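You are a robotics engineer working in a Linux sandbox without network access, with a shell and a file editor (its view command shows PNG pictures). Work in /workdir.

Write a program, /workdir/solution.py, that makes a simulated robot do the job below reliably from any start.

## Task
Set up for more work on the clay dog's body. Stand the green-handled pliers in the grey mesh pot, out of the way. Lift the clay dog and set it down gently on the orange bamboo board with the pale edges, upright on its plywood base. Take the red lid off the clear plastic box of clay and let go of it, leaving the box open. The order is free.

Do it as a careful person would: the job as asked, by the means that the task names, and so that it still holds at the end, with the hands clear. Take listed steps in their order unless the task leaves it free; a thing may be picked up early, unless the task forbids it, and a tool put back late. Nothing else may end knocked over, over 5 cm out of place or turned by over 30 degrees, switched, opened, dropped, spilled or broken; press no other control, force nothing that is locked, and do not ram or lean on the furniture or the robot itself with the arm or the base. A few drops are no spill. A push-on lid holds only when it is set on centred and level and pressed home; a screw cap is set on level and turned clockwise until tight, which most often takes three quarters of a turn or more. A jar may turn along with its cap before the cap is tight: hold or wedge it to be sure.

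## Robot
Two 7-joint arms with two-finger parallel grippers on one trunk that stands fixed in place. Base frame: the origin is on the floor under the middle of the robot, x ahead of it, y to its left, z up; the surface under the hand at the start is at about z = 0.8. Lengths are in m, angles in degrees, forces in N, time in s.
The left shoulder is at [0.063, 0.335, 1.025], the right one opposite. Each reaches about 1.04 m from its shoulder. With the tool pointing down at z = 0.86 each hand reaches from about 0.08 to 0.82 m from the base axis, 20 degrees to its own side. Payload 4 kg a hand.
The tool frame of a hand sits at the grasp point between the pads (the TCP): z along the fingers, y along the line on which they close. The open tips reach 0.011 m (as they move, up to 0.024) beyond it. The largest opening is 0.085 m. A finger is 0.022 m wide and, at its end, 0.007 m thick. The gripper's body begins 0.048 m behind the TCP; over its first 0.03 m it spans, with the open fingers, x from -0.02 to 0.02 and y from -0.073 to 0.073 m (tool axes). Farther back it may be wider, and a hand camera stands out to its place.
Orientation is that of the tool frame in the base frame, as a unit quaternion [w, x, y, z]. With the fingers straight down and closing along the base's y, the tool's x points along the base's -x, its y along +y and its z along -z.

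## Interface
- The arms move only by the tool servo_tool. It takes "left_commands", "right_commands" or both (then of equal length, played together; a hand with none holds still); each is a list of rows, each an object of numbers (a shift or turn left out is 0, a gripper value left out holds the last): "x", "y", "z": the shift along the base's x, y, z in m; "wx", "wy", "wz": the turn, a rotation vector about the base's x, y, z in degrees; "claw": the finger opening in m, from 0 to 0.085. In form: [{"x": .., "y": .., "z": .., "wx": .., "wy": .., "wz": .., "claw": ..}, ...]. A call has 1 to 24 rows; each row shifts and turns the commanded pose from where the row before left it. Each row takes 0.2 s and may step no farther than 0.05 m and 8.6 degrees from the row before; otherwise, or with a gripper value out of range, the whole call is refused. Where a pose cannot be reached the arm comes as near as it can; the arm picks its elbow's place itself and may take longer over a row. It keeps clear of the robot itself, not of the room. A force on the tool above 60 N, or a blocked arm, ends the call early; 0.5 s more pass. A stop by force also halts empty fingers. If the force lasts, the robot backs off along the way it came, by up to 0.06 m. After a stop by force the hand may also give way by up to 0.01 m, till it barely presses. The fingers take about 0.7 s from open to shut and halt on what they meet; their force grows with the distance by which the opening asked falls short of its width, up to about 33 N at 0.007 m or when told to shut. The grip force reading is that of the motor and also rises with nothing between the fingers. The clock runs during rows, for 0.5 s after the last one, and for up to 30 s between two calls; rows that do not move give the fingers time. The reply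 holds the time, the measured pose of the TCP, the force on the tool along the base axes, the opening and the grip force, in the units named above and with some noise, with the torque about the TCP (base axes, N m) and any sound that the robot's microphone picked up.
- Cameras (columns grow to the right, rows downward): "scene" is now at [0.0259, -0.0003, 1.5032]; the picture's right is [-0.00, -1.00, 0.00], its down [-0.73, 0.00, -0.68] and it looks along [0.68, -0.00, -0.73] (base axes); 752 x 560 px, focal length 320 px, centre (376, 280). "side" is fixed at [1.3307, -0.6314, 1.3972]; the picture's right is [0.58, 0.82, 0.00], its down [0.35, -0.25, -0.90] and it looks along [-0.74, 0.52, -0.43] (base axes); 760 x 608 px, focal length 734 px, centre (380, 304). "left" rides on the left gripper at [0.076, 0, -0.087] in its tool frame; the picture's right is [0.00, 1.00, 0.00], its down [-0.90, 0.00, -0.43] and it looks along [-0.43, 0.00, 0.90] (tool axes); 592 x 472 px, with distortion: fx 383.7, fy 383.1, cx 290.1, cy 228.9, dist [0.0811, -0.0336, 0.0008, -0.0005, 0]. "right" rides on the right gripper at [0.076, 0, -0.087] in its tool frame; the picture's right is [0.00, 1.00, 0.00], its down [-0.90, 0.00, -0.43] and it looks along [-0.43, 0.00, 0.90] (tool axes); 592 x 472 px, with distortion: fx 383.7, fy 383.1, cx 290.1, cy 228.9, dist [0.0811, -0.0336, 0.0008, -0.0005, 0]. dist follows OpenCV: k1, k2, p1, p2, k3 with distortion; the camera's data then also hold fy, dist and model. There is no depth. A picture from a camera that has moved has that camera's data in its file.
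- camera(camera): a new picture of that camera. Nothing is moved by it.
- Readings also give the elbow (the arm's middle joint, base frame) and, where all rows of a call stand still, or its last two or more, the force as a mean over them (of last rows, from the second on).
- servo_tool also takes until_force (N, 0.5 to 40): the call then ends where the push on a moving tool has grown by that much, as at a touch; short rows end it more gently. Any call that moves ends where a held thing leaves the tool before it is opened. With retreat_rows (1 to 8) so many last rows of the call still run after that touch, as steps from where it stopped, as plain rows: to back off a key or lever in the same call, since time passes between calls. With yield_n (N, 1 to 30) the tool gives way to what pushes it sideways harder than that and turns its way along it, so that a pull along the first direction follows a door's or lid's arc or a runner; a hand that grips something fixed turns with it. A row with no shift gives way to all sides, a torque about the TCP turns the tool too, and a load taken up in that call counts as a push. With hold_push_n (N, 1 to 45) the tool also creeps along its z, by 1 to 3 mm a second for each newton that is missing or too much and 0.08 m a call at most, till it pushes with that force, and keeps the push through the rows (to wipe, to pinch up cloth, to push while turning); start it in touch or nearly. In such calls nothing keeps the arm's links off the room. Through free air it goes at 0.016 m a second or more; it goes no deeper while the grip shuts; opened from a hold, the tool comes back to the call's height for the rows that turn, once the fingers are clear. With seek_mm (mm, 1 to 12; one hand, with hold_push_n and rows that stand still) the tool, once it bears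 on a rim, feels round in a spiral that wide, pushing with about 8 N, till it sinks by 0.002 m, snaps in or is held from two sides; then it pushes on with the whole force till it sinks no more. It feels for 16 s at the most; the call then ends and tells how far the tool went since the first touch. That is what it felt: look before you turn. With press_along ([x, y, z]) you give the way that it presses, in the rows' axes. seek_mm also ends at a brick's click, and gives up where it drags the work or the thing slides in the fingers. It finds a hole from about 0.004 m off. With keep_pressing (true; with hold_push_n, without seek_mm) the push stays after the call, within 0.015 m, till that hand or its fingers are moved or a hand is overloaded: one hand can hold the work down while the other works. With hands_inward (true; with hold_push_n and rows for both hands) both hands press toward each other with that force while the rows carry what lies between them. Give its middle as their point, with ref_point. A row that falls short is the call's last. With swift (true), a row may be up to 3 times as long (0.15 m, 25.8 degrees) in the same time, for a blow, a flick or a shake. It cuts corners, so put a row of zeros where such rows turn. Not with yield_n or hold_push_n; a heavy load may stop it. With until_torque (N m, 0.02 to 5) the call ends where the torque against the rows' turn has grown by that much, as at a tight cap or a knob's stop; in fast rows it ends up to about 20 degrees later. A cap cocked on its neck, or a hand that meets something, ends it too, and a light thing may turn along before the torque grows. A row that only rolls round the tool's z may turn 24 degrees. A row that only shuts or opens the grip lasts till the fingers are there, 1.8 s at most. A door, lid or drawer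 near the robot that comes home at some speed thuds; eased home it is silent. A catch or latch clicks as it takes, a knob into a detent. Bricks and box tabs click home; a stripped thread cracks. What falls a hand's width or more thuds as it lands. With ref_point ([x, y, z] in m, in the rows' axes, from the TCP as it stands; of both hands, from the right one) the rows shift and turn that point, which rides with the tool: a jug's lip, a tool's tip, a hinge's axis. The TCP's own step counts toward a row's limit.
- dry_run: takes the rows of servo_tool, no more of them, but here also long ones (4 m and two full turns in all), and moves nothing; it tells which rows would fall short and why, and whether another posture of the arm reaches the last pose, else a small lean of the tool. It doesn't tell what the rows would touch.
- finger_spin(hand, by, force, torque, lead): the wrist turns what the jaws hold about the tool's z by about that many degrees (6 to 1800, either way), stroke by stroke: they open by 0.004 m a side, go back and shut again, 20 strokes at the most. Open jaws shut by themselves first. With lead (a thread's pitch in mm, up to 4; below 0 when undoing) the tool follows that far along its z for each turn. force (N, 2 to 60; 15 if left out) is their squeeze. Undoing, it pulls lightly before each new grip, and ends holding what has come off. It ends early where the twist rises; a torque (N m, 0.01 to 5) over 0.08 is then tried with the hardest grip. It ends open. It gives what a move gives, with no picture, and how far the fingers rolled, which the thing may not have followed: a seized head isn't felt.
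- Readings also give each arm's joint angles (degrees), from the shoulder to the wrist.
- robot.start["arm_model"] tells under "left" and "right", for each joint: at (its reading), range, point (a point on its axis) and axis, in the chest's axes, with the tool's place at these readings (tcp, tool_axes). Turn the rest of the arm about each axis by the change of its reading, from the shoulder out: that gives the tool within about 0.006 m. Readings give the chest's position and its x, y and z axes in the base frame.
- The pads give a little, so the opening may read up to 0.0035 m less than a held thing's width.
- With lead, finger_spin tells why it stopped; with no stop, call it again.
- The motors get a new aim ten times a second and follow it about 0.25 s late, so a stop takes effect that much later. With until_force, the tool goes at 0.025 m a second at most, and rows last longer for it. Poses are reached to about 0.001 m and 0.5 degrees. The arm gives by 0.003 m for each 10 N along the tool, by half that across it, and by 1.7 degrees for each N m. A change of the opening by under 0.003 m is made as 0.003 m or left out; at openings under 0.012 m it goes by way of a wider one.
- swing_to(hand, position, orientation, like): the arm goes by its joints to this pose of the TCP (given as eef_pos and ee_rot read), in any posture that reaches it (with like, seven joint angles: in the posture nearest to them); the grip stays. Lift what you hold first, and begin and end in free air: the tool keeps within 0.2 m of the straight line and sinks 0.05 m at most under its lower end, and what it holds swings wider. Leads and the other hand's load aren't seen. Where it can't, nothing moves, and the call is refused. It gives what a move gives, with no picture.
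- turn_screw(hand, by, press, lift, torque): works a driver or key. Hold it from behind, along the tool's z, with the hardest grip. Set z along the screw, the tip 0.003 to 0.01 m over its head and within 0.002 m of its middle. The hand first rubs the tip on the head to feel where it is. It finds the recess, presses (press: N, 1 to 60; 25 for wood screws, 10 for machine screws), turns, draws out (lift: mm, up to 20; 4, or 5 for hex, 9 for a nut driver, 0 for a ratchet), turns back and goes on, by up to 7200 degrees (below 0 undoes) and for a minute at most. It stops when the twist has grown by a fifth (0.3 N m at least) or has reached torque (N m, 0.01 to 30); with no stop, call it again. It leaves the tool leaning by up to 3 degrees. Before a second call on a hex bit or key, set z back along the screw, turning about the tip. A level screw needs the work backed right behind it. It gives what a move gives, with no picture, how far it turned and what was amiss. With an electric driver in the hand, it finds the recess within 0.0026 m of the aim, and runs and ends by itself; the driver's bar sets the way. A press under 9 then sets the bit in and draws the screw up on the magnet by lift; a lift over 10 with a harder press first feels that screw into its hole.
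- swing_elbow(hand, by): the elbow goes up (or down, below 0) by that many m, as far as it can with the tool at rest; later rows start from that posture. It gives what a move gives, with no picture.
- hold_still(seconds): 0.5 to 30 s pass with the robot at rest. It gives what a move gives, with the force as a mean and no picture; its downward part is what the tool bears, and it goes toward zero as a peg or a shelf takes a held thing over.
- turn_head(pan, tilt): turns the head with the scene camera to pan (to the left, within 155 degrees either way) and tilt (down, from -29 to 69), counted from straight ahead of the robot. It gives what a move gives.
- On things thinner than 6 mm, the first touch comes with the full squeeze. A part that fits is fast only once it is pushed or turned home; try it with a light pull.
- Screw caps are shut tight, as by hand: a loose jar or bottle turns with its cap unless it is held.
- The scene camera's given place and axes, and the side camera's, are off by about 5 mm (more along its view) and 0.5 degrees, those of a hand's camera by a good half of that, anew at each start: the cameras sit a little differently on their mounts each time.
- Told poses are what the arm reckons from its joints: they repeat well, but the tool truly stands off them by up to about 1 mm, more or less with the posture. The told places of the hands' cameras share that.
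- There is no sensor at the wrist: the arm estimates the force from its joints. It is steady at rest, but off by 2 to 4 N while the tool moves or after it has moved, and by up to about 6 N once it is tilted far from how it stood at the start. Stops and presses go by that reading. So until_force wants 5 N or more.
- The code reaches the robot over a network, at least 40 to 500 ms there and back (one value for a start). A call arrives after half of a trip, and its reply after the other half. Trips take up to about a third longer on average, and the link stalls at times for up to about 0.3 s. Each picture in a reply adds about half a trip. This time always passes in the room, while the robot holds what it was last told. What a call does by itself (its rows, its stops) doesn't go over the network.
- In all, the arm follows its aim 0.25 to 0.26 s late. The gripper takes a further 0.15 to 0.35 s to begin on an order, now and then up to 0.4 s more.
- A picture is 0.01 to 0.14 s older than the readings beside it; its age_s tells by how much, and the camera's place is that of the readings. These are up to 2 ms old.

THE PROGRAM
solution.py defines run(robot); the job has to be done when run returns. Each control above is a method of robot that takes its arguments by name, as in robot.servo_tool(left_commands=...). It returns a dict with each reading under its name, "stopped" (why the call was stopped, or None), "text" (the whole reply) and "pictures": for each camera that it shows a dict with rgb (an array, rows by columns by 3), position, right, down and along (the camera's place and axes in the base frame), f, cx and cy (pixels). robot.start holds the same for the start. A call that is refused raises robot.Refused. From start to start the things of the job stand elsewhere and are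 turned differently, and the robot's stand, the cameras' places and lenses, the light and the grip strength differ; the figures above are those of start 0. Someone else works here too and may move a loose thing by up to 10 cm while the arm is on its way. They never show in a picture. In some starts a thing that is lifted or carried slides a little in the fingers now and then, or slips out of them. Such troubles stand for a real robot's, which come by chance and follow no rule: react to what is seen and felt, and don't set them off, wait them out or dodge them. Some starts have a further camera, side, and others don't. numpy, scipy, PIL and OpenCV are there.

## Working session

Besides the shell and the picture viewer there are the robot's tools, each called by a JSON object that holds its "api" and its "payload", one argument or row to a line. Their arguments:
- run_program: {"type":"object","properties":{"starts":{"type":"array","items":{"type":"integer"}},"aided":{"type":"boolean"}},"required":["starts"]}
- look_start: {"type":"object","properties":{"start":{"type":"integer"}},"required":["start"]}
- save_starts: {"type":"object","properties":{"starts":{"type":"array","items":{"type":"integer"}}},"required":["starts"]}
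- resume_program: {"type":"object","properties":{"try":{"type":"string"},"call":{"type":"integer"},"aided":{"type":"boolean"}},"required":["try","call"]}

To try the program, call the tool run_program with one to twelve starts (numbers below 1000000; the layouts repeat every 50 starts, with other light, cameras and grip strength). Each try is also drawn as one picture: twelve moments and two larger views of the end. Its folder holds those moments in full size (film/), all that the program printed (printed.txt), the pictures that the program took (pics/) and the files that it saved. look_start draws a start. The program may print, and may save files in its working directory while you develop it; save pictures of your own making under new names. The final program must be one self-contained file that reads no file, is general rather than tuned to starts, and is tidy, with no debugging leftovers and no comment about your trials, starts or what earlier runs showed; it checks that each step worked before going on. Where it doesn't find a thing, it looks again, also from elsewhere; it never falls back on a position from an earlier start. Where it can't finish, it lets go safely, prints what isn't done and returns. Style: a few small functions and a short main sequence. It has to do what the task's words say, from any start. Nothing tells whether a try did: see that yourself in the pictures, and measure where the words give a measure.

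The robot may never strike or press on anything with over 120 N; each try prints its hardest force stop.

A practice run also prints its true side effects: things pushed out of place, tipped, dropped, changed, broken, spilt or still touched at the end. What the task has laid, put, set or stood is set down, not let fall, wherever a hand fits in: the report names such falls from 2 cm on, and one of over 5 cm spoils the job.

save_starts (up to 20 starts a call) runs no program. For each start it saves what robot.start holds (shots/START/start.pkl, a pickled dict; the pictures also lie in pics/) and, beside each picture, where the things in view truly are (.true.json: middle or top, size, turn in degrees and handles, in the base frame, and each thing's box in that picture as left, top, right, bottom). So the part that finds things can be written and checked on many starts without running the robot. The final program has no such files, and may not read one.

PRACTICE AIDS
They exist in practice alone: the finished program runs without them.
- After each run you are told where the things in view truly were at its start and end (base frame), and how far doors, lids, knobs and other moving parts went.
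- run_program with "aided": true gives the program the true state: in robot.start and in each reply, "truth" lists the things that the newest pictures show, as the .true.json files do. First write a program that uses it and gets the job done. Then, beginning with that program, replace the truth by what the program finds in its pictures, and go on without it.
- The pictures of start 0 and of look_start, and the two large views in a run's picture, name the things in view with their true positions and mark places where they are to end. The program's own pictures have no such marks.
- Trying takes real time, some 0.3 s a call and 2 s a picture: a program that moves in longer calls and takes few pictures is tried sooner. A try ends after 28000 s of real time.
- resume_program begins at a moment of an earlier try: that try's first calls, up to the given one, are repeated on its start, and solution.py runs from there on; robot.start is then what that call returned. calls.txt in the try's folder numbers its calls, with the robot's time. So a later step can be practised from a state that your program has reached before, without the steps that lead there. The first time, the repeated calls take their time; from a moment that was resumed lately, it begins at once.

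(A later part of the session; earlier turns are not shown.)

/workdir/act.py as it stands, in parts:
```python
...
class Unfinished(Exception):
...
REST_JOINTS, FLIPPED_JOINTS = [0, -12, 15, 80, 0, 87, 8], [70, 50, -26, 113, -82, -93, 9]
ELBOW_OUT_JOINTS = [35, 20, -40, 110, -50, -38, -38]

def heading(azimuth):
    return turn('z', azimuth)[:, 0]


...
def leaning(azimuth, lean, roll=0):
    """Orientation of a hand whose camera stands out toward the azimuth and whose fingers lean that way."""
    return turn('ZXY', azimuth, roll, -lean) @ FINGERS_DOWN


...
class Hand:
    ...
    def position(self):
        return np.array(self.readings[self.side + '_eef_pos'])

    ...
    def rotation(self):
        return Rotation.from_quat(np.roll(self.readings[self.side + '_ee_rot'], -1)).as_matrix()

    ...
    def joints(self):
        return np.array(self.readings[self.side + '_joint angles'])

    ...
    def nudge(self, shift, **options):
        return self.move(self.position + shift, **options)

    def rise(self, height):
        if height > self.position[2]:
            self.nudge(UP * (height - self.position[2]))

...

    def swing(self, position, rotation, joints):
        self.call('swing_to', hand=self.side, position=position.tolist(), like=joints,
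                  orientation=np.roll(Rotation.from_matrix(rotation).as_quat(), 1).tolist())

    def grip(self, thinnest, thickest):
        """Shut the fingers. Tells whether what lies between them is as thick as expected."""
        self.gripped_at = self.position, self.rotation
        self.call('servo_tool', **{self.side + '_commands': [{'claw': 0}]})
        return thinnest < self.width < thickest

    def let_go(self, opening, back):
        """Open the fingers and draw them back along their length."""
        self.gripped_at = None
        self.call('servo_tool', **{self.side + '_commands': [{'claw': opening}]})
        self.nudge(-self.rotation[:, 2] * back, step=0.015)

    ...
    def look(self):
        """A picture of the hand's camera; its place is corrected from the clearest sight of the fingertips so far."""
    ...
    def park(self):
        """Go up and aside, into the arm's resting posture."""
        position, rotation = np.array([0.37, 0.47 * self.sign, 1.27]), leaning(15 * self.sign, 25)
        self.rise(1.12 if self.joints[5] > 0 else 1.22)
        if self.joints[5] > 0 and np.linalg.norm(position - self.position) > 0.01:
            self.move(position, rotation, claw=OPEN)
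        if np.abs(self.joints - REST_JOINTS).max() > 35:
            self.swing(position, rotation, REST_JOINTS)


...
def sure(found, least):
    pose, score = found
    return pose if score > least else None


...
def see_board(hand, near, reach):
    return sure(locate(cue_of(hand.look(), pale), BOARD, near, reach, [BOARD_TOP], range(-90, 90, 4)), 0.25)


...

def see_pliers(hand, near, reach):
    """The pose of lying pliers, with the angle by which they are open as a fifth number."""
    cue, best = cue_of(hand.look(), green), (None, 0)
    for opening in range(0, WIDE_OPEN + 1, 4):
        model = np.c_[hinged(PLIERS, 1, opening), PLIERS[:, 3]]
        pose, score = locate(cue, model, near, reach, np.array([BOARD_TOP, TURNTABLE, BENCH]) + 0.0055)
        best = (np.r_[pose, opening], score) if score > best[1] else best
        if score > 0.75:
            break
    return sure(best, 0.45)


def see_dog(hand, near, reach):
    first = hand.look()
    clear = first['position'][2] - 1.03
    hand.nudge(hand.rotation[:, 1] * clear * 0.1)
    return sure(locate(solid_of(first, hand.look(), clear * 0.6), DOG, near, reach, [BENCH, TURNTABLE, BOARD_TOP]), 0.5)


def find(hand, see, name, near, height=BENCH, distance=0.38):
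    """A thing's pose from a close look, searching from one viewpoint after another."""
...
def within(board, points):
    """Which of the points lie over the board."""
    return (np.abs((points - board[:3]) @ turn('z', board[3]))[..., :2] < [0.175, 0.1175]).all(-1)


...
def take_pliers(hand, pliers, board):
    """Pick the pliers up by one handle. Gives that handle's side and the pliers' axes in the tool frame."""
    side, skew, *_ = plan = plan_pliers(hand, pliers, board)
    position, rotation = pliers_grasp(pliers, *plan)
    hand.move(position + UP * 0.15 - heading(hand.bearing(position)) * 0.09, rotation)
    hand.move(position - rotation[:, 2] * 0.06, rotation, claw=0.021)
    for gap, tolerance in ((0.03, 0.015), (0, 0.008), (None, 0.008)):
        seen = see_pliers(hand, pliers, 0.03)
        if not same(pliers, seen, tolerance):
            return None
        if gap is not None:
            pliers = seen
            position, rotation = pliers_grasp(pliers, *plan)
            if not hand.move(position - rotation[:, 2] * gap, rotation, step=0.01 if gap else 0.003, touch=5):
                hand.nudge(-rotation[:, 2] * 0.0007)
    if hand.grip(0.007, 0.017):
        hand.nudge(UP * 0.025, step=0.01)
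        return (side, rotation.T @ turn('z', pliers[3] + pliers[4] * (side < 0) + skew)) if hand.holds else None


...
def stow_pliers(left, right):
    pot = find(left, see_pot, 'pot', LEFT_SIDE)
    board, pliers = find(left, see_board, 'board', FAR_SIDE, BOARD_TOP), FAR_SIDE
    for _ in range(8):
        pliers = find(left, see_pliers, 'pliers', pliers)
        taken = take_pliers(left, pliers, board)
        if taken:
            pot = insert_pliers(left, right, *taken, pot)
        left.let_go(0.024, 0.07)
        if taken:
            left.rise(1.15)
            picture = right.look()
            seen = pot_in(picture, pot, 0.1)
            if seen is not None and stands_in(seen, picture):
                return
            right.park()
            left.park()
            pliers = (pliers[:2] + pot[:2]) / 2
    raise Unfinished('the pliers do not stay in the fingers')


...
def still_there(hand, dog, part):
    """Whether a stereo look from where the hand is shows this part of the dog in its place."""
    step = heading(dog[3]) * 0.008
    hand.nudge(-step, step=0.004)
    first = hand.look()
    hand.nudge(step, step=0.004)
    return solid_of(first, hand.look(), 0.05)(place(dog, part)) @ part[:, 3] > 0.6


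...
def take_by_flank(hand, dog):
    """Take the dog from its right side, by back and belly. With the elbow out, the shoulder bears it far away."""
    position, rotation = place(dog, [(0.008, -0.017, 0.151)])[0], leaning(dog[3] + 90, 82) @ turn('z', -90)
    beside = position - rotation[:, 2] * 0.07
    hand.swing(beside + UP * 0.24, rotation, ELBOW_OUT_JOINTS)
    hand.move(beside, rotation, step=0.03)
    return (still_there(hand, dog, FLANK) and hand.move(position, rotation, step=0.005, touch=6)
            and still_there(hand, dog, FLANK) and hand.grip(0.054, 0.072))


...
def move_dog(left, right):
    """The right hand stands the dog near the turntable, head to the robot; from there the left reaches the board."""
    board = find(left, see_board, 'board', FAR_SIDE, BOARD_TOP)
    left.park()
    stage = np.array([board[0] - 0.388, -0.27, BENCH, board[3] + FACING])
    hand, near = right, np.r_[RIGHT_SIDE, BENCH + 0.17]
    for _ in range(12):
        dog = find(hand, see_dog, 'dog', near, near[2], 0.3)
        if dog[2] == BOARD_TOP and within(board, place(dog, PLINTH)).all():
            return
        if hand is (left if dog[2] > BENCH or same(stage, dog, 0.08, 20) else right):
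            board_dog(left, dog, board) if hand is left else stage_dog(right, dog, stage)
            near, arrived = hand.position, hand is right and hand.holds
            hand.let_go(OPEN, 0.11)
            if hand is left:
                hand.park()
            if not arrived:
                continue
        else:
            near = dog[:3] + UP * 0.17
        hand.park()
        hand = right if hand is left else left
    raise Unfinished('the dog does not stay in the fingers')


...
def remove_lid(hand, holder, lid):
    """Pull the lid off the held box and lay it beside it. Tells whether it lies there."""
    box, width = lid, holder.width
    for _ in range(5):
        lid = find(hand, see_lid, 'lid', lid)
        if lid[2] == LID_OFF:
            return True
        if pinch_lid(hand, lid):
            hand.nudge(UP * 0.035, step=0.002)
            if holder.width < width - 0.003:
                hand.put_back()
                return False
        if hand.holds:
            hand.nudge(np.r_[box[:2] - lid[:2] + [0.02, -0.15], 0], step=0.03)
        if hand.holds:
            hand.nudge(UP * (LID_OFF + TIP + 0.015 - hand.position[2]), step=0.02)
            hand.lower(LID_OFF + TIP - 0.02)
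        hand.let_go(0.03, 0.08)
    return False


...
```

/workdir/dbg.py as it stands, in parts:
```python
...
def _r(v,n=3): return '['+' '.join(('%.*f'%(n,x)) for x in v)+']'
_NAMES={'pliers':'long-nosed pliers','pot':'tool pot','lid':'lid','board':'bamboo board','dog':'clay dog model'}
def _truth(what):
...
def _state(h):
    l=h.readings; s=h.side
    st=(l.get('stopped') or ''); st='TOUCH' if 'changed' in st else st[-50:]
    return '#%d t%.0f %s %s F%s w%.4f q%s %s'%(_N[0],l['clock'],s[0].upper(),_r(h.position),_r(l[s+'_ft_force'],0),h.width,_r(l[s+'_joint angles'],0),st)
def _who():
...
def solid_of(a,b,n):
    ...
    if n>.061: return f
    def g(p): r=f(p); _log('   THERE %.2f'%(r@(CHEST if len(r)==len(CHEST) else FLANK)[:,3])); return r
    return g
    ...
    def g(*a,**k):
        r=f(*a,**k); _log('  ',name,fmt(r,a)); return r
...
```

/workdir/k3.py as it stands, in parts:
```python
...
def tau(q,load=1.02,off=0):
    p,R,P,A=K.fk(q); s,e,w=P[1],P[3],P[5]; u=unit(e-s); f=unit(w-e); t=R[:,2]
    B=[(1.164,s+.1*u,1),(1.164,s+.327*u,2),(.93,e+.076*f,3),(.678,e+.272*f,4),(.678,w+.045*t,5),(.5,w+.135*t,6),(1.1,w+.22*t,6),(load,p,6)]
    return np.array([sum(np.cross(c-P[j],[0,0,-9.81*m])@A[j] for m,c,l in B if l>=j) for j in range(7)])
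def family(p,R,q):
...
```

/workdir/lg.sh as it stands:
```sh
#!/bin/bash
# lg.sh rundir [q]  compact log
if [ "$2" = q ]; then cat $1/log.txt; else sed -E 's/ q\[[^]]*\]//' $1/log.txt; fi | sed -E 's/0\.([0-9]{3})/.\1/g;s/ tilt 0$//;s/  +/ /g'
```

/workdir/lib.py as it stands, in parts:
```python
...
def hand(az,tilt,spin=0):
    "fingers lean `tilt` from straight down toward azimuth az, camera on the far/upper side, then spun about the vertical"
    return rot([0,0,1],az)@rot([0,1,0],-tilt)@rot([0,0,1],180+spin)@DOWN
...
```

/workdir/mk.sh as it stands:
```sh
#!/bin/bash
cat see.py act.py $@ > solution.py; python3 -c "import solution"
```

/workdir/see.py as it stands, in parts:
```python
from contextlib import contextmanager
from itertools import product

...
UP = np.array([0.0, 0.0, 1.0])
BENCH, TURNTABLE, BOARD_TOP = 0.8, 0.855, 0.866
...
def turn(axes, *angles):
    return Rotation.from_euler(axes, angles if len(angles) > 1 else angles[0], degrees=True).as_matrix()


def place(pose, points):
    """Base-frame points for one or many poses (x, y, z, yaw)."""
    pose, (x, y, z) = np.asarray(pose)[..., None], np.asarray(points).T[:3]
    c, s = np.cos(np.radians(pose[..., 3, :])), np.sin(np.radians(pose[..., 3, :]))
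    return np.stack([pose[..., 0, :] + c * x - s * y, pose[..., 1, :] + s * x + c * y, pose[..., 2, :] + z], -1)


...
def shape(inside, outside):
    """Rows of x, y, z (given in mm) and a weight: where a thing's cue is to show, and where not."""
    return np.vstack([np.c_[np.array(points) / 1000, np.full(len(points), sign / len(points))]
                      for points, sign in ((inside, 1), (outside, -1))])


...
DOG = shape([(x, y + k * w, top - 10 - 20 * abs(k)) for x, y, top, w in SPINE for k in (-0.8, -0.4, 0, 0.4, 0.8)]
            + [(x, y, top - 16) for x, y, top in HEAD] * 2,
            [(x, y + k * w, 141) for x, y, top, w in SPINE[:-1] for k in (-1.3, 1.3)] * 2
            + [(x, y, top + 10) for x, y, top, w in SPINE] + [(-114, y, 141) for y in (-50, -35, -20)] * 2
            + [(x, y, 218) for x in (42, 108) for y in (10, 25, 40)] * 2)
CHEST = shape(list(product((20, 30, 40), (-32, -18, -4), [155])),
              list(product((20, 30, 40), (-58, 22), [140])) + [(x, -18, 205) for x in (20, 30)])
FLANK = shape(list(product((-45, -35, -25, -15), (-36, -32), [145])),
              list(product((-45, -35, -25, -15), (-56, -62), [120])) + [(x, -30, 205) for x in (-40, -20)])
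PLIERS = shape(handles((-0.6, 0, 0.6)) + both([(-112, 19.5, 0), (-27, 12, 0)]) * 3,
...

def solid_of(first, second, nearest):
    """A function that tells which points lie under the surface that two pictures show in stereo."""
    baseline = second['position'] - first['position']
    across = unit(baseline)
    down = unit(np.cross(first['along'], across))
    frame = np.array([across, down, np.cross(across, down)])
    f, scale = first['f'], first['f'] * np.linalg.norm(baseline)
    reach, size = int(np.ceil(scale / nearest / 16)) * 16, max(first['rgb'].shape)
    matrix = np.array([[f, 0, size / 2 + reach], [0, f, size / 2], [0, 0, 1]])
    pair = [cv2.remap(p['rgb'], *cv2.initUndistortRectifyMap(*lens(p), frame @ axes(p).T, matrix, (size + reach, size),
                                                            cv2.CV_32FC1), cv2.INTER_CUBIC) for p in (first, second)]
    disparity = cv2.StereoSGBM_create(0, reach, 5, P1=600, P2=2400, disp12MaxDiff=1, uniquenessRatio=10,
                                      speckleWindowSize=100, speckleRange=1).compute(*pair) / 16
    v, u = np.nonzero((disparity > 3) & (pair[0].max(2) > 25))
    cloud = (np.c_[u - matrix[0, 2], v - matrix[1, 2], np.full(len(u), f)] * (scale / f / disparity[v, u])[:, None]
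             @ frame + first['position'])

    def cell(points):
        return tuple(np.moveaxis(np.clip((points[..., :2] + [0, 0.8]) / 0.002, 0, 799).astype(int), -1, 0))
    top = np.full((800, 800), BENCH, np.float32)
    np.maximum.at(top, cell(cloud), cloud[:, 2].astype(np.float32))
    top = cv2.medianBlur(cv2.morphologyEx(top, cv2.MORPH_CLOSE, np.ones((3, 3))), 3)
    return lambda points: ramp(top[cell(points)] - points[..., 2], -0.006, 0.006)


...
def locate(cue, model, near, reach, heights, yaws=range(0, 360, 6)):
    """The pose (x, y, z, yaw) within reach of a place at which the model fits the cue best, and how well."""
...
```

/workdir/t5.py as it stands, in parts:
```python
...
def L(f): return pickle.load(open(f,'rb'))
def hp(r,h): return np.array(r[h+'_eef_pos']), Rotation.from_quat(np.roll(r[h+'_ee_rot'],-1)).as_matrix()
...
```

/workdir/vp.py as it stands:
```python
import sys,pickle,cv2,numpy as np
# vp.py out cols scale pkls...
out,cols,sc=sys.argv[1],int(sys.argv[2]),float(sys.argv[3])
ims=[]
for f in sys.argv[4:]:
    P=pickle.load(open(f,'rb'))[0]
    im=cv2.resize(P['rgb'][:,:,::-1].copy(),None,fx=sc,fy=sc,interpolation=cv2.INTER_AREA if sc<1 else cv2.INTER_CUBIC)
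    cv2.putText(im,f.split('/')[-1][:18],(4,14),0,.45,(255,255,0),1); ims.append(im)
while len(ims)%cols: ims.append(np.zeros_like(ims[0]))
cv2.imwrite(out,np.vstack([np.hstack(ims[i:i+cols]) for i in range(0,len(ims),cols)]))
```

```bash
cd /workdir && ./lg.sh runs/020_start13 q | grep -v "^aim" | cut -c1-170
```

```text
park #2 t7 L [.368 .470 1.269] F[-0 0 1] w.0853 q[-9 -12 14 81 -1 86 9] 
park #4 t15 R [.369 -.471 1.269] F[1 2 -2] w.0853 q[-60 -12 -20 80 -14 88 22] 
park swing #5 t18 R [.370 -.470 1.270] F[-1 1 -1] w.0853 q[-4 -12 17 81 1 86 7] 
 SEE #7 pot [.429 .344 .800] -1 score 0.69 err [0.6 -0.8 0.0] -0.0
 SEE #9 pot [.428 .344 .800] -4 score 0.71 err [-0.4 -1.0 0.0] -0.0
 SEE #12 board [.936 .051 .866] 21 score 0.46 err [-1.6 -1.0 0.0] 0.1
 SEE #14 board [.937 .051 .866] 21 score 0.49 err [-1.3 -1.0 0.0] 0.1
 SEE #16 pliers [.839 .080 .860] 239 score 0.86 err [-0.4 -2.0 -10.5] -0.2
 SEE #18 pliers [.839 .081 .860] 239 score 0.90 err [-0.7 -0.6 -10.5] -0.1
park #19 t42 L [.370 .469 1.269] F[-0 -0 1] w.0853 q[-12 -12 12 81 -2 86 10] 
 SEE #21 board [.937 .052 .866] 21 score 0.45 err [-1.1 -0.1 0.0] 0.4
 SEE #23 board [.936 .051 .866] 21 score 0.50 err [-1.7 -1.3 0.0] 0.4
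park #24 t50 L [.844 .082 1.119] F[0 1 0] w.0853 q[15 48 -7 32 6 60 -1] 
park #25 t55 L [.370 .468 1.270] F[-0 2 0] w.0853 q[-9 -12 14 81 -1 86 8] 
see_dog #28 t60 R [.448 -.340 1.275] F[-1 2 -1] w.0853 q[3 -9 7 80 -4 79 9] 
 SEE #29 dog [.599 -.475 .800] 84 score 0.89 err [0.4 0.2 0.0] -2.9
see_dog #32 t65 R [.549 -.486 1.155] F[-1 2 -1] w.0853 q[-6 6 14 88 -5 56 7] 
 SEE #33 dog [.599 -.478 .800] 87 score 0.89 err [-0.1 -2.7 0.0] -0.5
take_by_chest #34 t70 R [.620 -.467 1.090] F[-2 0 0] w.0853 q[-5 40 24 43 -15 100 -72] 
take_by_chest #35 t76 R [.619 -.467 .960] F[-0 1 -0] w.0853 q[-2 41 25 65 -16 78 -69] 
still_there #36 t77 R [.619 -.475 .960] F[-0 1 0] w.0853 q[-3 41 25 64 -16 78 -68] 
still_there #38 t79 R [.620 -.467 .960] F[-2 0 1] w.0853 q[-2 41 25 64 -16 78 -69] 
 THERE 0.87
take_by_chest GRIP True #40 t82 R [.619 -.467 .960] F[-0 0 1] w.0533 q[-2 41 25 64 -16 78 -69] 
carry_dog #41 t84 R [.620 -.467 .987] F[-1 2 -10] w.0533 q[-2 40 25 62 -16 81 -70] 
carry_dog #42 t86 R [.569 -.260 .988] F[-1 0 -11] w.0533 q[22 31 24 77 -13 74 -91] 
carry_dog #43 t92 R [.525 -.263 .987] F[-2 2 -9] w.0533 q[3 25 -8 86 3 69 35] 
carry_dog #44 t92 R [.526 -.264 .988] F[-2 2 -8] w.0533 q[3 25 -8 85 4 70 35] 
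carry_dog #45 t95 R [.526 -.265 .961] F[-1 2 -7] w.0533 q[3 26 -8 88 4 65 35] TOUCH 
carry_dog #46 t96 R [.526 -.265 .961] F[0 2 -8] w.0533 q[3 26 -8 88 4 65 35] TOUCH 
let_go #48 t101 R [.526 -.264 1.071] F[-1 2 -2] w.0853 q[3 22 -8 74 3 84 36] 
park #49 t102 R [.526 -.264 1.120] F[-2 1 -3] w.0853 q[3 22 -8 66 3 92 36] 
park #50 t105 R [.369 -.470 1.270] F[-0 2 -1] w.0853 q[-19 -12 8 80 -4 86 12] 
see_dog #53 t111 L [.449 -.222 1.259] F[-1 1 0] w.0853 q[44 32 -33 37 26 79 -12] 
 SEE #54 dog [.548 -.269 .800] 224 score 0.92 err [3.0 2.4 0.0] -2.5
see_dog #57 t117 L [.500 -.248 1.146] F[-0 1 -0] w.0853 q[43 42 -30 38 26 74 -11] 
 SEE #58 dog [.543 -.276 .800] 226 score 0.72 err [-2.5 -5.2 0.0] -1.2
take_by_flank swing #59 t125 L [.475 -.222 1.201] F[-0 2 -2] w.0853 q[30 24 -41 106 -42 -40 -42] 
take_by_flank #60 t128 L [.474 -.221 .961] F[-1 1 -1] w.0853 q[35 55 -36 117 -16 -76 -58] 
still_there #61 t129 L [.481 -.216 .961] F[-2 1 -1] w.0853 q[34 55 -36 117 -15 -76 -58] 
still_there #63 t131 L [.475 -.222 .961] F[-2 2 -2] w.0853 q[35 55 -36 117 -16 -76 -58] 
 THERE 1.00
take_by_flank #65 t135 L [.524 -.270 .951] F[-1 1 -1] w.0853 q[36 59 -35 104 -14 -67 -56] 
still_there #66 t137 L [.530 -.264 .952] F[-2 0 -2] w.0853 q[34 59 -34 104 -13 -67 -56] 
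still_there #68 t138 L [.524 -.270 .952] F[-1 2 -2] w.0853 q[36 59 -35 104 -14 -67 -56] 
 THERE 0.88
take_by_flank GRIP False #70 t141 L [.524 -.269 .951] F[-3 4 -2] w.0720 q[36 59 -35 104 -14 -67 -56] 
let_go #72 t145 L [.446 -.194 .966] F[-1 1 -2] w.0853 q[36 54 -37 124 -17 -83 -60] 
park #73 t148 L [.446 -.193 1.218] F[-0 2 -2] w.0853 q[26 18 -45 111 -44 -40 -44] 
park swing #74 t156 L [.370 .470 1.270] F[-0 2 -0] w.0853 q[-4 -13 17 81 1 86 7] 
see_dog #77 t163 L [.448 -.225 1.250] F[-2 2 -0] w.0848 q[44 32 -30 39 23 78 -11] 
 SEE #78 dog [.544 -.273 .800] 225 score 0.89 err [-1.0 -1.3 0.0] -1.7
see_dog #81 t168 L [.498 -.252 1.137] F[-1 1 -1] w.0853 q[44 41 -27 40 23 72 -10] 
 SEE #82 dog [.545 -.270 .800] 224 score 0.75 err [-0.4 1.6 0.0] -2.7
take_by_flank swing #83 t176 L [.479 -.214 1.201] F[-0 1 -2] w.0853 q[27 23 -41 107 -37 -38 -46] 
take_by_flank #84 t179 L [.478 -.215 .961] F[-2 3 -2] w.0853 q[33 55 -36 118 -13 -75 -59] 
still_there #85 t180 L [.485 -.210 .960] F[-1 2 -2] w.0853 q[32 55 -35 118 -12 -75 -60] 
still_there #87 t182 L [.479 -.215 .961] F[-0 3 -2] w.0853 q[33 55 -36 118 -13 -75 -59] 
 THERE 1.00
take_by_flank #89 t186 L [.527 -.264 .950] F[-1 3 -3] w.0853 q[34 59 -34 105 -12 -66 -57] 
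still_there #90 t187 L [.533 -.258 .950] F[-1 2 -2] w.0853 q[33 59 -34 105 -11 -65 -58] 
still_there #92 t189 L [.526 -.265 .951] F[-1 2 -2] w.0853 q[34 59 -34 105 -12 -65 -57] 
 THERE 0.62
take_by_flank GRIP True #94 t192 L [.527 -.264 .952] F[-2 3 -0] w.0707 q[34 59 -34 105 -11 -66 -57] 
carry_dog #95 t194 L [.526 -.265 .977] F[-1 1 -12] w.0699 q[34 55 -35 105 -15 -62 -56] 
carry_dog #96 t196 L [.526 -.265 1.045] F[-0 2 -11] w.0699 q[32 47 -37 104 -20 -55 -54] 
carry_dog #97 t202 L [.895 .041 1.047] F[1 2 -11] w.0699 q[-18 79 -78 64 55 2 -70] 
carry_dog #98 t205 L [.895 .041 1.019] F[-2 2 -6] w.0699 q[-19 82 -78 64 56 -0 -68] TOUCH 
carry_dog #99 t206 L [.895 .040 1.017] F[-0 0 -3] w.0699 q[-19 82 -78 64 56 -1 -67] TOUCH 
let_go #101 t211 L [.817 .116 1.030] F[0 1 -2] w.0853 q[-32 72 -71 86 48 -10 -69] 
park #102 t213 L [.816 .117 1.220] F[-2 1 -2] w.0853 q[-33 60 -85 74 45 12 -75] 
park #103 t217 L [.369 .470 1.270] F[2 1 2] w.0853 q[-99 34 -135 79 44 103 -34] 
park swing #104 t225 L [.370 .470 1.269] F[1 -0 1] w.0853 q[-4 -12 17 81 1 86 7] 
see_dog #107 t230 L [.736 .059 1.284] F[-1 1 0] w.0853 q[20 27 -6 48 7 55 -6] 
 SEE #108 dog [.911 .034 .855] 230 score 0.86 err [-2.2 1.2 -10.0] -0.0
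see_dog #111 t235 L [.814 .039 1.184] F[0 1 -0] w.0853 q[20 43 -5 35 6 58 -4] 
 SEE #112 dog [.910 .037 .855] 229 score 0.87 err [-3.1 4.3 -10.0] -0.8
take_by_flank swing #113 t242 L [.839 .087 1.256] F[-1 2 -1] w.0853 q[-19 44 -52 67 -50 14 -5] 
take_by_flank #114 t244 L [.839 .087 1.016] F[-0 2 -2] w.0853 q[-29 85 -87 83 -28 -14 21] 
still_there #115 t245 L [.845 .093 1.016] F[-1 1 -2] w.0853 q[-29 85 -86 82 -28 -12 21] 
still_there #117 t247 L [.839 .087 1.016] F[-0 2 -1] w.0853 q[-29 85 -87 83 -28 -14 21] 
 THERE 0.00
let_go #120 t251 L [.757 .159 1.031] F[0 1 -2] w.0853 q[-43 84 -90 101 -27 -18 20] 
park #121 t253 L [.757 .159 1.220] F[-1 2 -2] w.0853 q[-43 49 -78 89 -49 3 8] 
park #122 t257 L [.369 .470 1.270] F[0 0 0] w.0853 q[-76 -13 -29 79 -19 90 28] 
park swing #123 t261 L [.370 .469 1.270] F[-0 1 0] w.0853 q[-4 -13 18 81 1 86 7] 
see_dog #126 t267 L [.703 .091 1.295] F[-0 1 -0] w.0853 q[20 24 -4 46 5 65 -5] 
 SEE #127 dog [.902 .036 .855] 232 score 0.87 err [-11.0 2.7 -10.0] 2.3
see_dog #130 t273 L [.806 .041 1.183] F[0 2 0] w.0853 q[20 41 -4 39 5 56 -3] 
 SEE #131 dog [.909 .032 .866] 230 score 0.90 err [-3.8 -1.3 1.0] 0.5
park #132 t279 L [.370 .469 1.272] F[0 1 1] w.0853 q[-1 -13 19 80 2 86 6] 
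 SEE #134 lid [.519 .019 .868] -0 score 0.99 err [-0.8 -0.6 0.0] -0.4
 SEE #136 lid [.519 .020 .868] -0 score 1.00 err [-0.8 -0.4 0.0] -0.4
park #137 t289 L [.370 .471 1.270] F[-0 0 1] w.0853 q[-1 -13 20 80 1 87 7] 
box_held #138 t292 R [.380 -.150 1.200] F[0 1 1] w.0853 q[-6 -23 -25 106 -11 55 3] 
box_held swing #139 t300 R [.448 .021 1.088] F[-1 1 -1] w.0853 q[65 21 -12 115 -92 -70 47] 
advance #140 t302 R [.418 .021 .898] F[-1 0 0] w.0853 q[72 48 -10 123 -82 -76 11] 
 SEE #141 lid [.521 .018 .868] -1 score 0.77 err [0.8 -1.9 0.0] -0.8
advance #142 t306 R [.419 .019 .838] F[-0 2 0] w.0853 q[72 57 -8 122 -78 -77 3] 
 SEE #143 lid [.553 .018 .868] -1 score 0.62 err [32.8 -1.5 0.0] -0.5
advance #144 t309 R [.445 .019 .821] F[-1 1 1] w.0853 q[70 59 -7 121 -74 -75 2] 
advance #145 t310 R [.466 .019 .819] F[-2 1 -0] w.0853 q[68 60 -5 119 -72 -74 3] 
box_held GRIP True #146 t312 R [.465 .019 .819] F[-2 1 -1] w.0767 q[68 60 -5 119 -72 -74 3] 
 SEE #148 lid [.519 .019 .868] 0 score 1.00 err [-1.6 -0.5 0.0] 0.0
 SEE #150 lid [.518 .019 .868] -1 score 0.99 err [-2.7 0.0 0.0] -0.8
pinch_lid #151 t322 L [.533 -.023 1.073] F[0 2 1] w.0304 q[32 53 -9 18 1 117 -37] 
pinch_lid #152 t324 L [.482 -.023 .915] F[0 0 1] w.0304 q[32 45 -10 64 1 79 -38] 
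pinch_lid #153 t326 L [.482 -.023 .889] F[0 1 2] w.0304 q[32 47 -10 66 1 75 -38] TOUCH 
pinch_lid #154 t328 L [.482 -.023 .889] F[0 1 2] w.0304 q[32 47 -10 66 1 75 -38] TOUCH 
pinch_lid #155 t329 L [.482 -.023 .889] F[0 1 2] w.0304 q[32 47 -10 66 1 75 -38] 
pinch_lid GRIP True #156 t330 L [.482 -.024 .890] F[0 -0 2] w.0120 q[32 47 -10 66 1 75 -38] 
remove_lid #157 t334 L [.482 -.023 .923] F[1 0 -2] w.0120 q[32 45 -10 63 0 80 -38] 
remove_lid #158 t337 L [.503 -.172 .924] F[1 2 0] w.0120 q[45 74 -7 1 -0 112 -47] 
remove_lid #159 t338 L [.504 -.172 .866] F[1 2 -0] w.0120 q[44 69 -5 21 -3 96 -46] 
remove_lid #160 t340 L [.503 -.173 .848] F[1 1 1] w.0120 q[44 70 -5 24 -3 94 -45] TOUCH 
remove_lid #161 t342 L [.504 -.173 .848] F[1 1 1] w.0120 q[44 70 -5 24 -3 94 -45] TOUCH 
let_go #163 t345 L [.513 -.172 .903] F[0 0 -0] w.0299 q[44 75 -4 2 -3 110 -46] ERR 25 0
 SEE #166 lid [.542 -.130 .827] -1 score 1.00 err [0.2 0.4 0.0] 0.0
 SEE #168 lid [.542 -.131 .827] -1 score 1.00 err [0.1 -1.0 0.0] 0.2
park #169 t358 L [.504 -.094 1.121] F[0 1 -1] w.0853 q[39 21 -7 75 4 55 -2] 
park #170 t363 L [.371 .469 1.268] F[0 1 2] w.0853 q[14 -14 28 81 6 86 2] 
let_go #172 t365 R [.465 .019 .819] F[-1 1 0] w.0853 q[68 60 -5 119 -72 -74 3] 
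box_held #173 t367 R [.445 .018 .820] F[-0 2 0] w.0853 q[70 60 -6 120 -74 -75 2] 
box_held #174 t369 R [.420 .019 .839] F[-0 1 -0] w.0853 q[73 57 -8 122 -78 -76 3] 
box_held #175 t370 R [.418 .021 .898] F[-1 1 -1] w.0853 q[73 47 -8 124 -81 -74 11] 
box_held #176 t372 R [.449 .020 1.089] F[-3 1 -1] w.0853 q[66 21 -11 115 -92 -69 48] 
box_held swing #177 t379 R [.380 -.150 1.200] F[-2 4 0] w.0853 q[30 -20 -6 107 10 54 -19] 
park #178 t381 R [.369 -.470 1.270] F[-2 2 -1] w.0853 q[21 -16 32 81 9 88 -1] 
```

View /workdir/runs/020_start13/film.png

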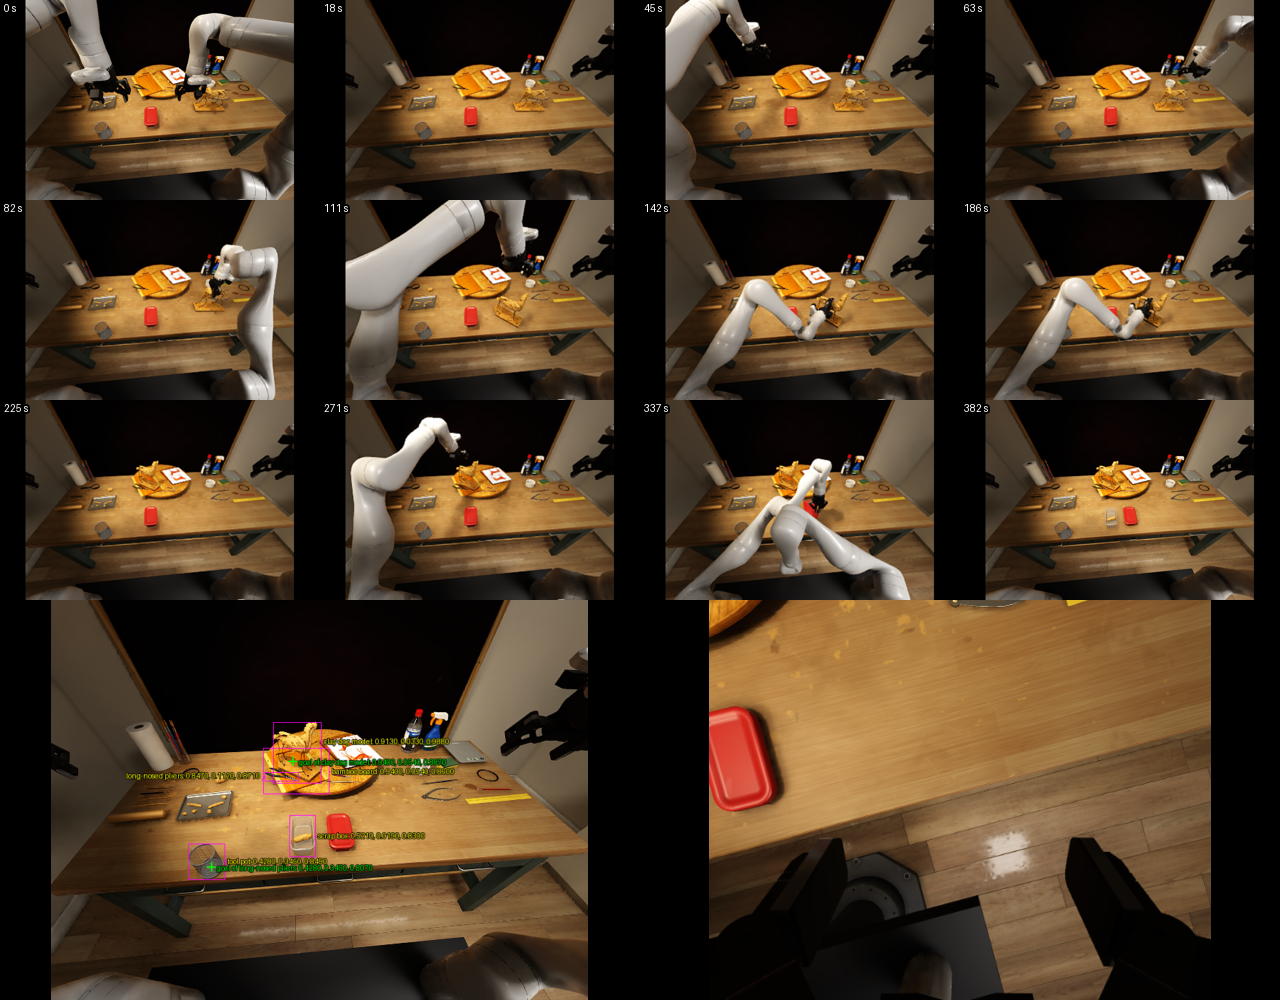

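```bash
cd /workdir && python3 vp.py view/a.png 3 0.7 runs/020_start13/{064,069,088,093,118}_still_there.pkl runs/020_start13/112_see_dog.pkl; cat > t11.py <<'E'
from t5 import *
import re
src=open('see.py').read(); i=src.index('def solid_of'); j=src.index('    def cell(points)')
exec(src[i:j].replace('solid_of','cloud_of')+'    return cloud\n')
d='runs/020_start13/'
ims=[]
for a,b in ((62,64),(67,69),(86,88),(91,93)):
    Pa,T,r,_=L(d+'%03d_still_there.pkl'%a); Pb,T,r,_=L(d+'%03d_still_there.pkl'%b)
    t=T['clay dog model']; dog=np.r_[t['centre'][:2],t['centre'][2]-.123,t['yaw']+90]
    C=(cloud_of(Pa,Pb,.05)-dog[:3])@turn('z',dog[3])*1000
    p,R=hp(r,'left'); print(np.round((p-dog[:3])@turn('z',dog[3])*1000), len(C))
    im=np.zeros((600,360,3),np.uint8)
    m=(abs(C[:,0])<120)&(C[:,1]>-80)&(C[:,1]<40)&(C[:,2]>90)&(C[:,2]<210); c=C[m]
    col=cv2.applyColorMap(np.clip((c[:,1]+55)*5,0,255).astype(np.uint8),cv2.COLORMAP_JET)[:,0]
    im[((210-c[:,2])*1.5).astype(int),((c[:,0]+120)*1.5).astype(int)]=col
    o=np.argsort(c[:,2]); col=cv2.applyColorMap(np.clip((c[o,2]-110)*3,0,255).astype(np.uint8),cv2.COLORMAP_JET)[:,0]
    im[200+((40-c[o,1])*1.5).astype(int),((c[o,0]+120)*1.5).astype(int)]=col
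    for x,y,z,w in FLANK: cv2.circle(im,(int((x*1000+120)*1.5),200+int((40-y*1000)*1.5)),1,(255,255,255),-1)
    k=abs(c[:,0]+10)<25; im[400+((210-c[k,2])*1.5).astype(int),((c[k,1]+80)*1.5).astype(int)]=255
    for z in (120,150,180): cv2.line(im,(0,int((210-z)*1.5)),(360,int((210-z)*1.5)),(90,90,90)); cv2.line(im,(0,400+int((210-z)*1.5)),(360,400+int((210-z)*1.5)),(90,90,90))
    cv2.line(im,(180,0),(180,380),(90,90,90)); cv2.line(im,(90,400),(90,600),(90,90,90))
    ims.append(im)
cv2.imwrite('view/b.png',np.hstack(ims))
E
python3 t11.py
```

```text
[ 12. -85. 160.] 119281
[ 13. -16. 152.] 118111
[  4. -87. 161.] 112194
[  7. -19. 151.] 110887
```

View /workdir/view/a.png

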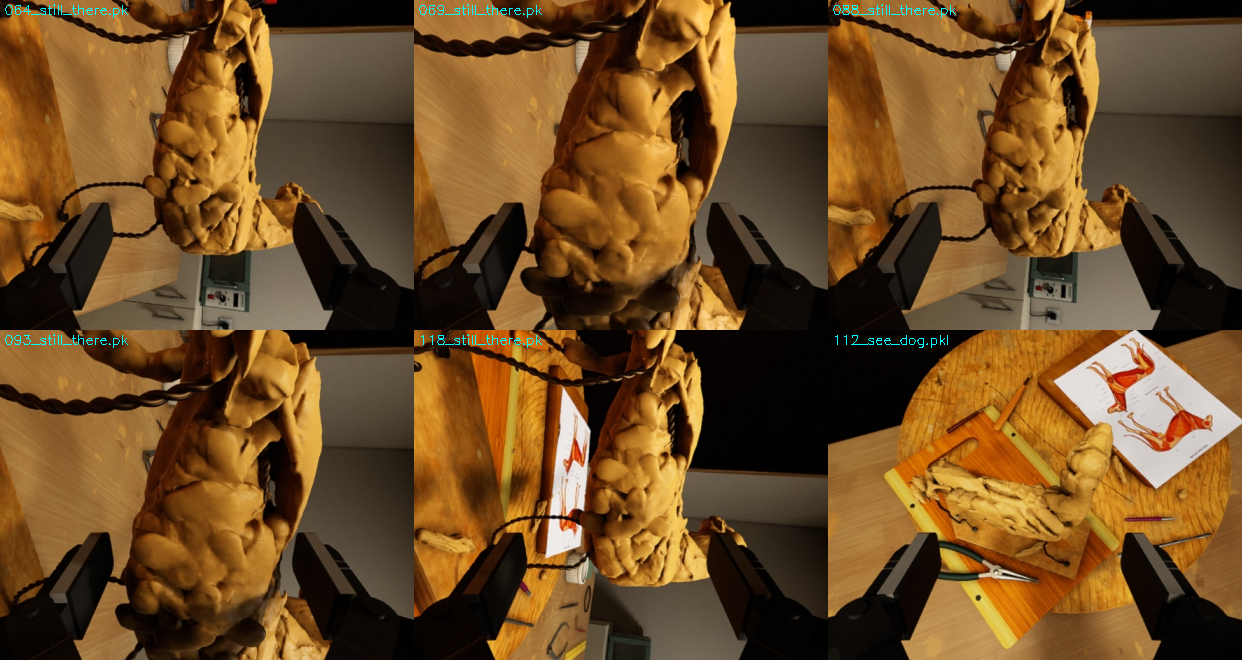

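View /workdir/view/b.png

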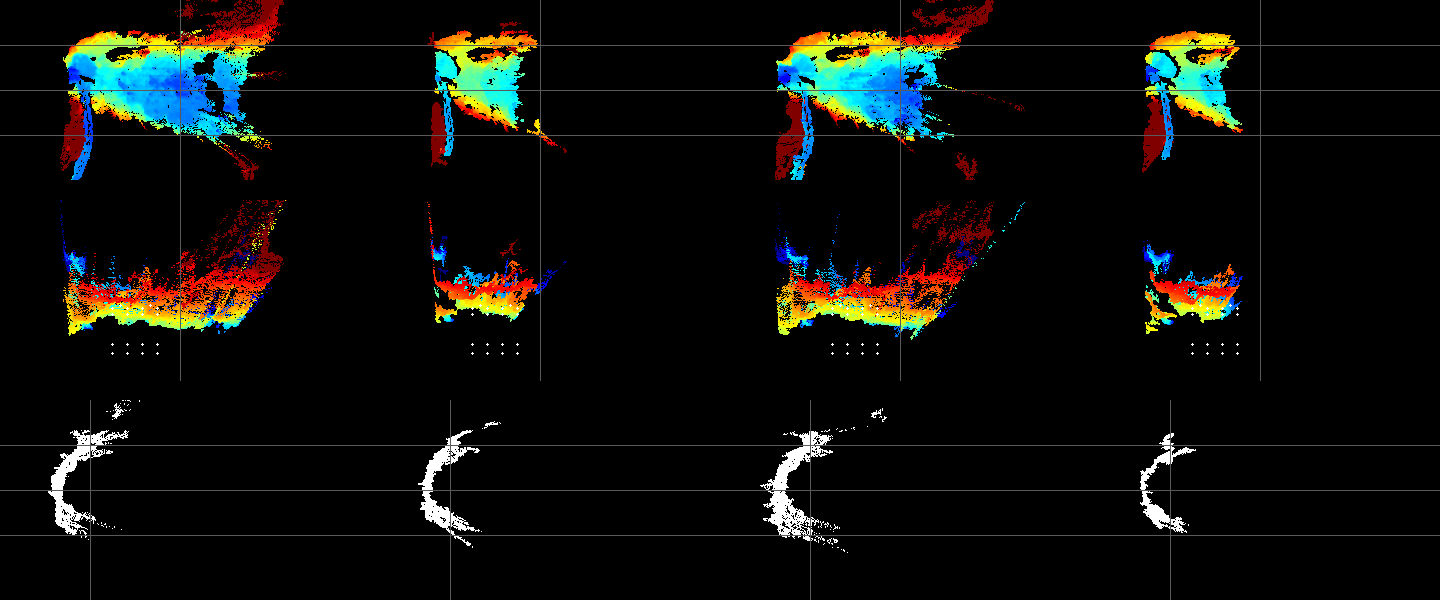

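```bash
cd /workdir && sed -i 's/for a,b in ((62,64),(67,69),(86,88),(91,93))/for a,b in ((116,118),(67,69))/' t11.py && python3 t11.py; grep -n -i "moment" runs/020_start13/calls.txt | head -2; sed -n 95,99p runs/020_start13/calls.txt | cut -c1-300
cat > k8.py <<'E'
from k3 import *
def sg(g,tilt,lift): return place(g,[(.0,-.017,.152+lift)])[0],leaning(g[3]+90,90-tilt)@turn('z',-90)
for bx,by in ((.938,.052),(.838,.152)):
  b=np.array([bx,by,.866,21]); st=np.array([bx-.388,-.27,.8,226]); g=np.r_[place(b,[(-.026,-.005,0)])[0],226]
  p,R=sg(st,8,0); p1,_=sg(g,8,.028)
  top=p-R[:,2]*.07+UP*.24
  F=family(top,R,[35,20,-40,110,-50,-38,-38])
  for q3 in (-40,-20,0,15):
    x=min(F,key=lambda x:abs(np.degrees(x[2])-q3)); s=str(np.round(np.degrees(x)).astype(int))
    pts=[top,top-UP*.24,p,p+UP*.094,p1]
    for a,c in zip(pts,pts[1:]):
        for t in np.linspace(0,1,30)[1:]: x=K.ik(a+(c-a)*t,R,x)
        if c is pts[3] or c is pts[4]: s+=' '+str(np.round(np.degrees(x)).astype(int))
    print(s,np.round(K.fk(x)[2][3],2),round(tau(x)[1],1))
E
python3 k8.py
```

```text
[  6. -91. 151.] 115580
[ 13. -16. 152.] 118111
95 194.2 s servo_tool
96 195.9 s servo_tool
97 201.9 s servo_tool
98 204.6 s servo_tool
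99 206.1 s servo_tool
[ 28  23 -39 106 -39 -38 -45] [ 33  47 -36 103 -21 -55 -54] [-19  81 -83  61  60   6 -71] [0.45 0.47 1.09] 33.9
[ 43  19 -19 107 -34 -33 -57] [ 43  42 -19 104 -19 -51 -67] [ -11   64  -41   62   87  -21 -132] [0.43 0.41 1.21] 35.2
[ 57  18  -1 107 -28 -30 -67] [ 53  41  -3 104 -16 -48 -78] [   0   59  -13   63   72  -36 -138] [0.42 0.33 1.24] 36.7
[ 69  18  15 107 -22 -28 -76] [ 62  40  10 104 -13 -46 -89] [   8   58    5   63   63  -44 -144] [0.41 0.28 1.25] 37.3
[ 40  17 -39 113 -51 -47 -43] [ 44  42 -33 113 -30 -65 -56] [ -27   54  -41   88   72  -32 -114] [0.36 0.49 1.27] 28.1
[ 55  14 -20 114 -50 -42 -48] [ 55  38 -18 113 -30 -60 -66] [ -12   48  -15   89   66  -48 -124] [0.36 0.4  1.31] 30.4
[ 71  13  -1 114 -48 -39 -53] [ 66  37  -2 114 -28 -56 -75] [  -1   46    5   90   61  -58 -130] [0.37 0.34 1.31] 31.5
[ 83  13  14 115 -46 -36 -58] [ 75  37  11 114 -27 -52 -83] [   7   47   18   90   58  -65 -135] [0.37 0.3  1.31] 31.8
```

View /workdir/view/b.png

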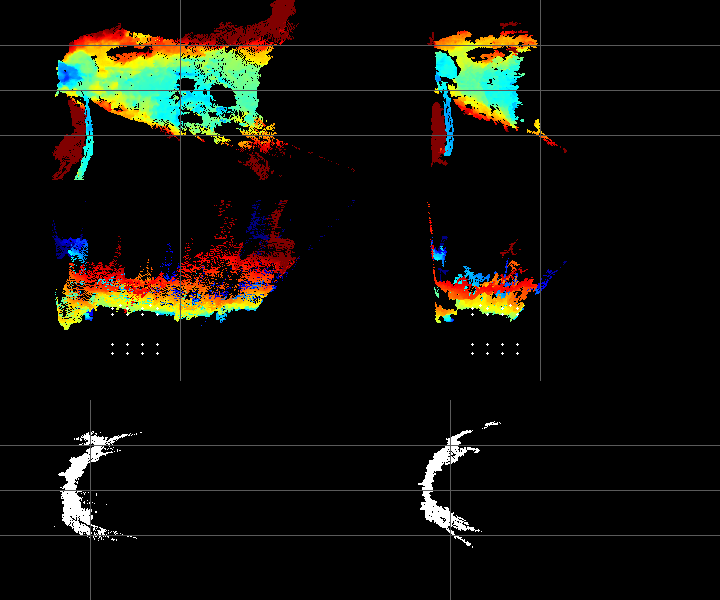

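```bash
cd /workdir && python3 - <<'E'
s=open('act.py').read()
def rep(a,b,n=1):
    global s
    assert s.count(a)>=1,a
    if n==1: assert s.count(a)==1,a
    s=s.replace(a,b)
rep("[35, 20, -40, 110, -50, -38, -38]","[44, 18, -23, 109, -40, -36, -52]")
rep("""    def swing(self, position, rotation, joints):
""","""    def swing(self, position, rotation, joints):
        if self.position[2] < 1.07:
            raise Unfinished('the %s hand cannot get clear' % self.side)
""")
rep("""        self.rise(1.12 if self.joints[5] > 0 else 1.22)
        if self.joints[5] > 0 and np.linalg.norm(position - self.position) > 0.01:
""","""        hanging = self.joints[5] > 20 and self.rotation[2, 2] < -0.4
        self.rise(1.12 if hanging else 1.22)
        if hanging and np.linalg.norm(position - self.position) > 0.01:
""")
rep("if np.abs(self.joints - REST_JOINTS).max() > 35:","if not hanging or np.abs(self.joints - REST_JOINTS).max() > 35:")
rep('''def see_pliers(hand, near, reach):
''','''def resting(cue, model, near, reach, board, height=0):
    """Locate a thing that rests on the bench, on the board or, beside the board, on the turntable."""
    pose, score = locate(cue, model, near, reach, [BENCH + height, BOARD_TOP + height])
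    if pose[2] > BOARD_TOP - 0.001 and not within(board, pose[:3]):
        return locate(cue, model, pose, 0.02, [TURNTABLE + height])
    return pose, score


def see_pliers(board, hand, near, reach):
''')
rep("locate(cue, model, near, reach, np.array([BOARD_TOP, TURNTABLE, BENCH]) + 0.0055)","resting(cue, model, near, reach, board, 0.0055)")
rep("def see_dog(hand, near, reach):","def see_dog(board, hand, near, reach):")
rep("sure(locate(solid_of(first, hand.look(), clear * 0.6), DOG, near, reach, [BENCH, TURNTABLE, BOARD_TOP]), 0.5)","sure(resting(solid_of(first, hand.look(), clear * 0.6), DOG, near, reach, board), 0.5)")
rep("seen = see_pliers(hand, pliers, 0.03)","seen = see_pliers(board, hand, pliers, 0.03)")
rep("find(left, see_pliers, 'pliers', pliers)","find(left, partial(see_pliers, board), 'pliers', pliers)")
rep("""    return solid_of(first, hand.look(), 0.05)(place(dog, part)) @ part[:, 3] > 0.6
""","""    poses = dog + np.outer([-0.006, 0, 0.006], np.r_[heading(dog[3] + 90), 0])
    return max(solid_of(first, hand.look(), 0.05)(place(poses, part)) @ part[:, 3]) > 0.6
""")
rep("(0.008, -0.017, 0.151)","(0, -0.017, 0.152)")
rep("hand.grip(0.054, 0.072)","hand.grip(0.054, 0.078)")
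rep("""        dog = find(hand, see_dog, 'dog', near, near[2], 0.3)
        if dog[2] == BOARD_TOP and""","""        dog = find(hand, partial(see_dog, board), 'dog', near, near[2], 0.3)
        if dog[2] > BENCH and hand is left:
            seen = see_board(left, board, 0.005)
            board = find(left, see_board, 'board', board, BOARD_TOP) if seen is None else seen
        if dog[2] == BOARD_TOP and""")
rep("[0.02, -0.15]","[0.015, -0.13]")
rep("""        hand.let_go(0.03, 0.08)
""","""        hand.let_go(0.03, 0.025)
        hand.nudge(UP * 0.06, rotation=leaning(lid[3], 15))
""")
open('act.py','w').write(s)
s=open('see.py').read()
rep("from itertools import product","from functools import partial\nfrom itertools import product")
rep("""list(product((-45, -35, -25, -15), (-36, -32), [145])),
              list(product((-45, -35, -25, -15), (-56, -62), [120])) + [(x, -30, 205) for x in (-40, -20)])""","""list(product((-52, -43, -34, -25), (-30, -25), [150])),
              list(product((-52, -43, -34, -25), (-52, -58), [120])) + [(x, -28, 205) for x in (-45, -30)])""")
open('see.py','w').write(s)
s=open('dbg.py').read()
rep("(r@(CHEST if len(r)==len(CHEST) else FLANK)[:,3])","max(r@(CHEST if r.shape[1]==len(CHEST) else FLANK)[:,3])")
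rep("F%s w%.4f q%s %s'%(_N[0],l['clock'],s[0].upper(),_r(h.position),_r(l[s+'_ft_force'],0),","F%s w%.4f q%s %s'%(_N[0],l['clock'],s[0].upper(),_r(h.position),_r(l[s+'_ft_force'],0)+(' M'+_r(l[s+'_moment'],2) if h.holds and h.width>.04 else ''),")
open('dbg.py','w').write(s)
E
./mk.sh dbg.py
cat > sm.sh <<'E'
#!/bin/bash
# sm.sh rundir... : only the notable lines
for d in "$@"; do echo "== $d"; ./lg.sh $d | awk '/GRIP|THERE|ERR|block|BLOCK|force|fit_pl|plan_/ {print; next} /SEE/ { s=$0; sub(/.*score /,"",s); split(s,a," "); e=$0; if (sub(/.*err \[/,"",e)) {gsub(/\]/," ",e); split(e,b," "); m=sqrt(b[1]^2+b[2]^2+b[3]^2); if (m>8 || b[4]>5 || b[4]<-5) print}}' | cut -c1-120; done
E
chmod +x sm.sh
```

```text
(no output)
```

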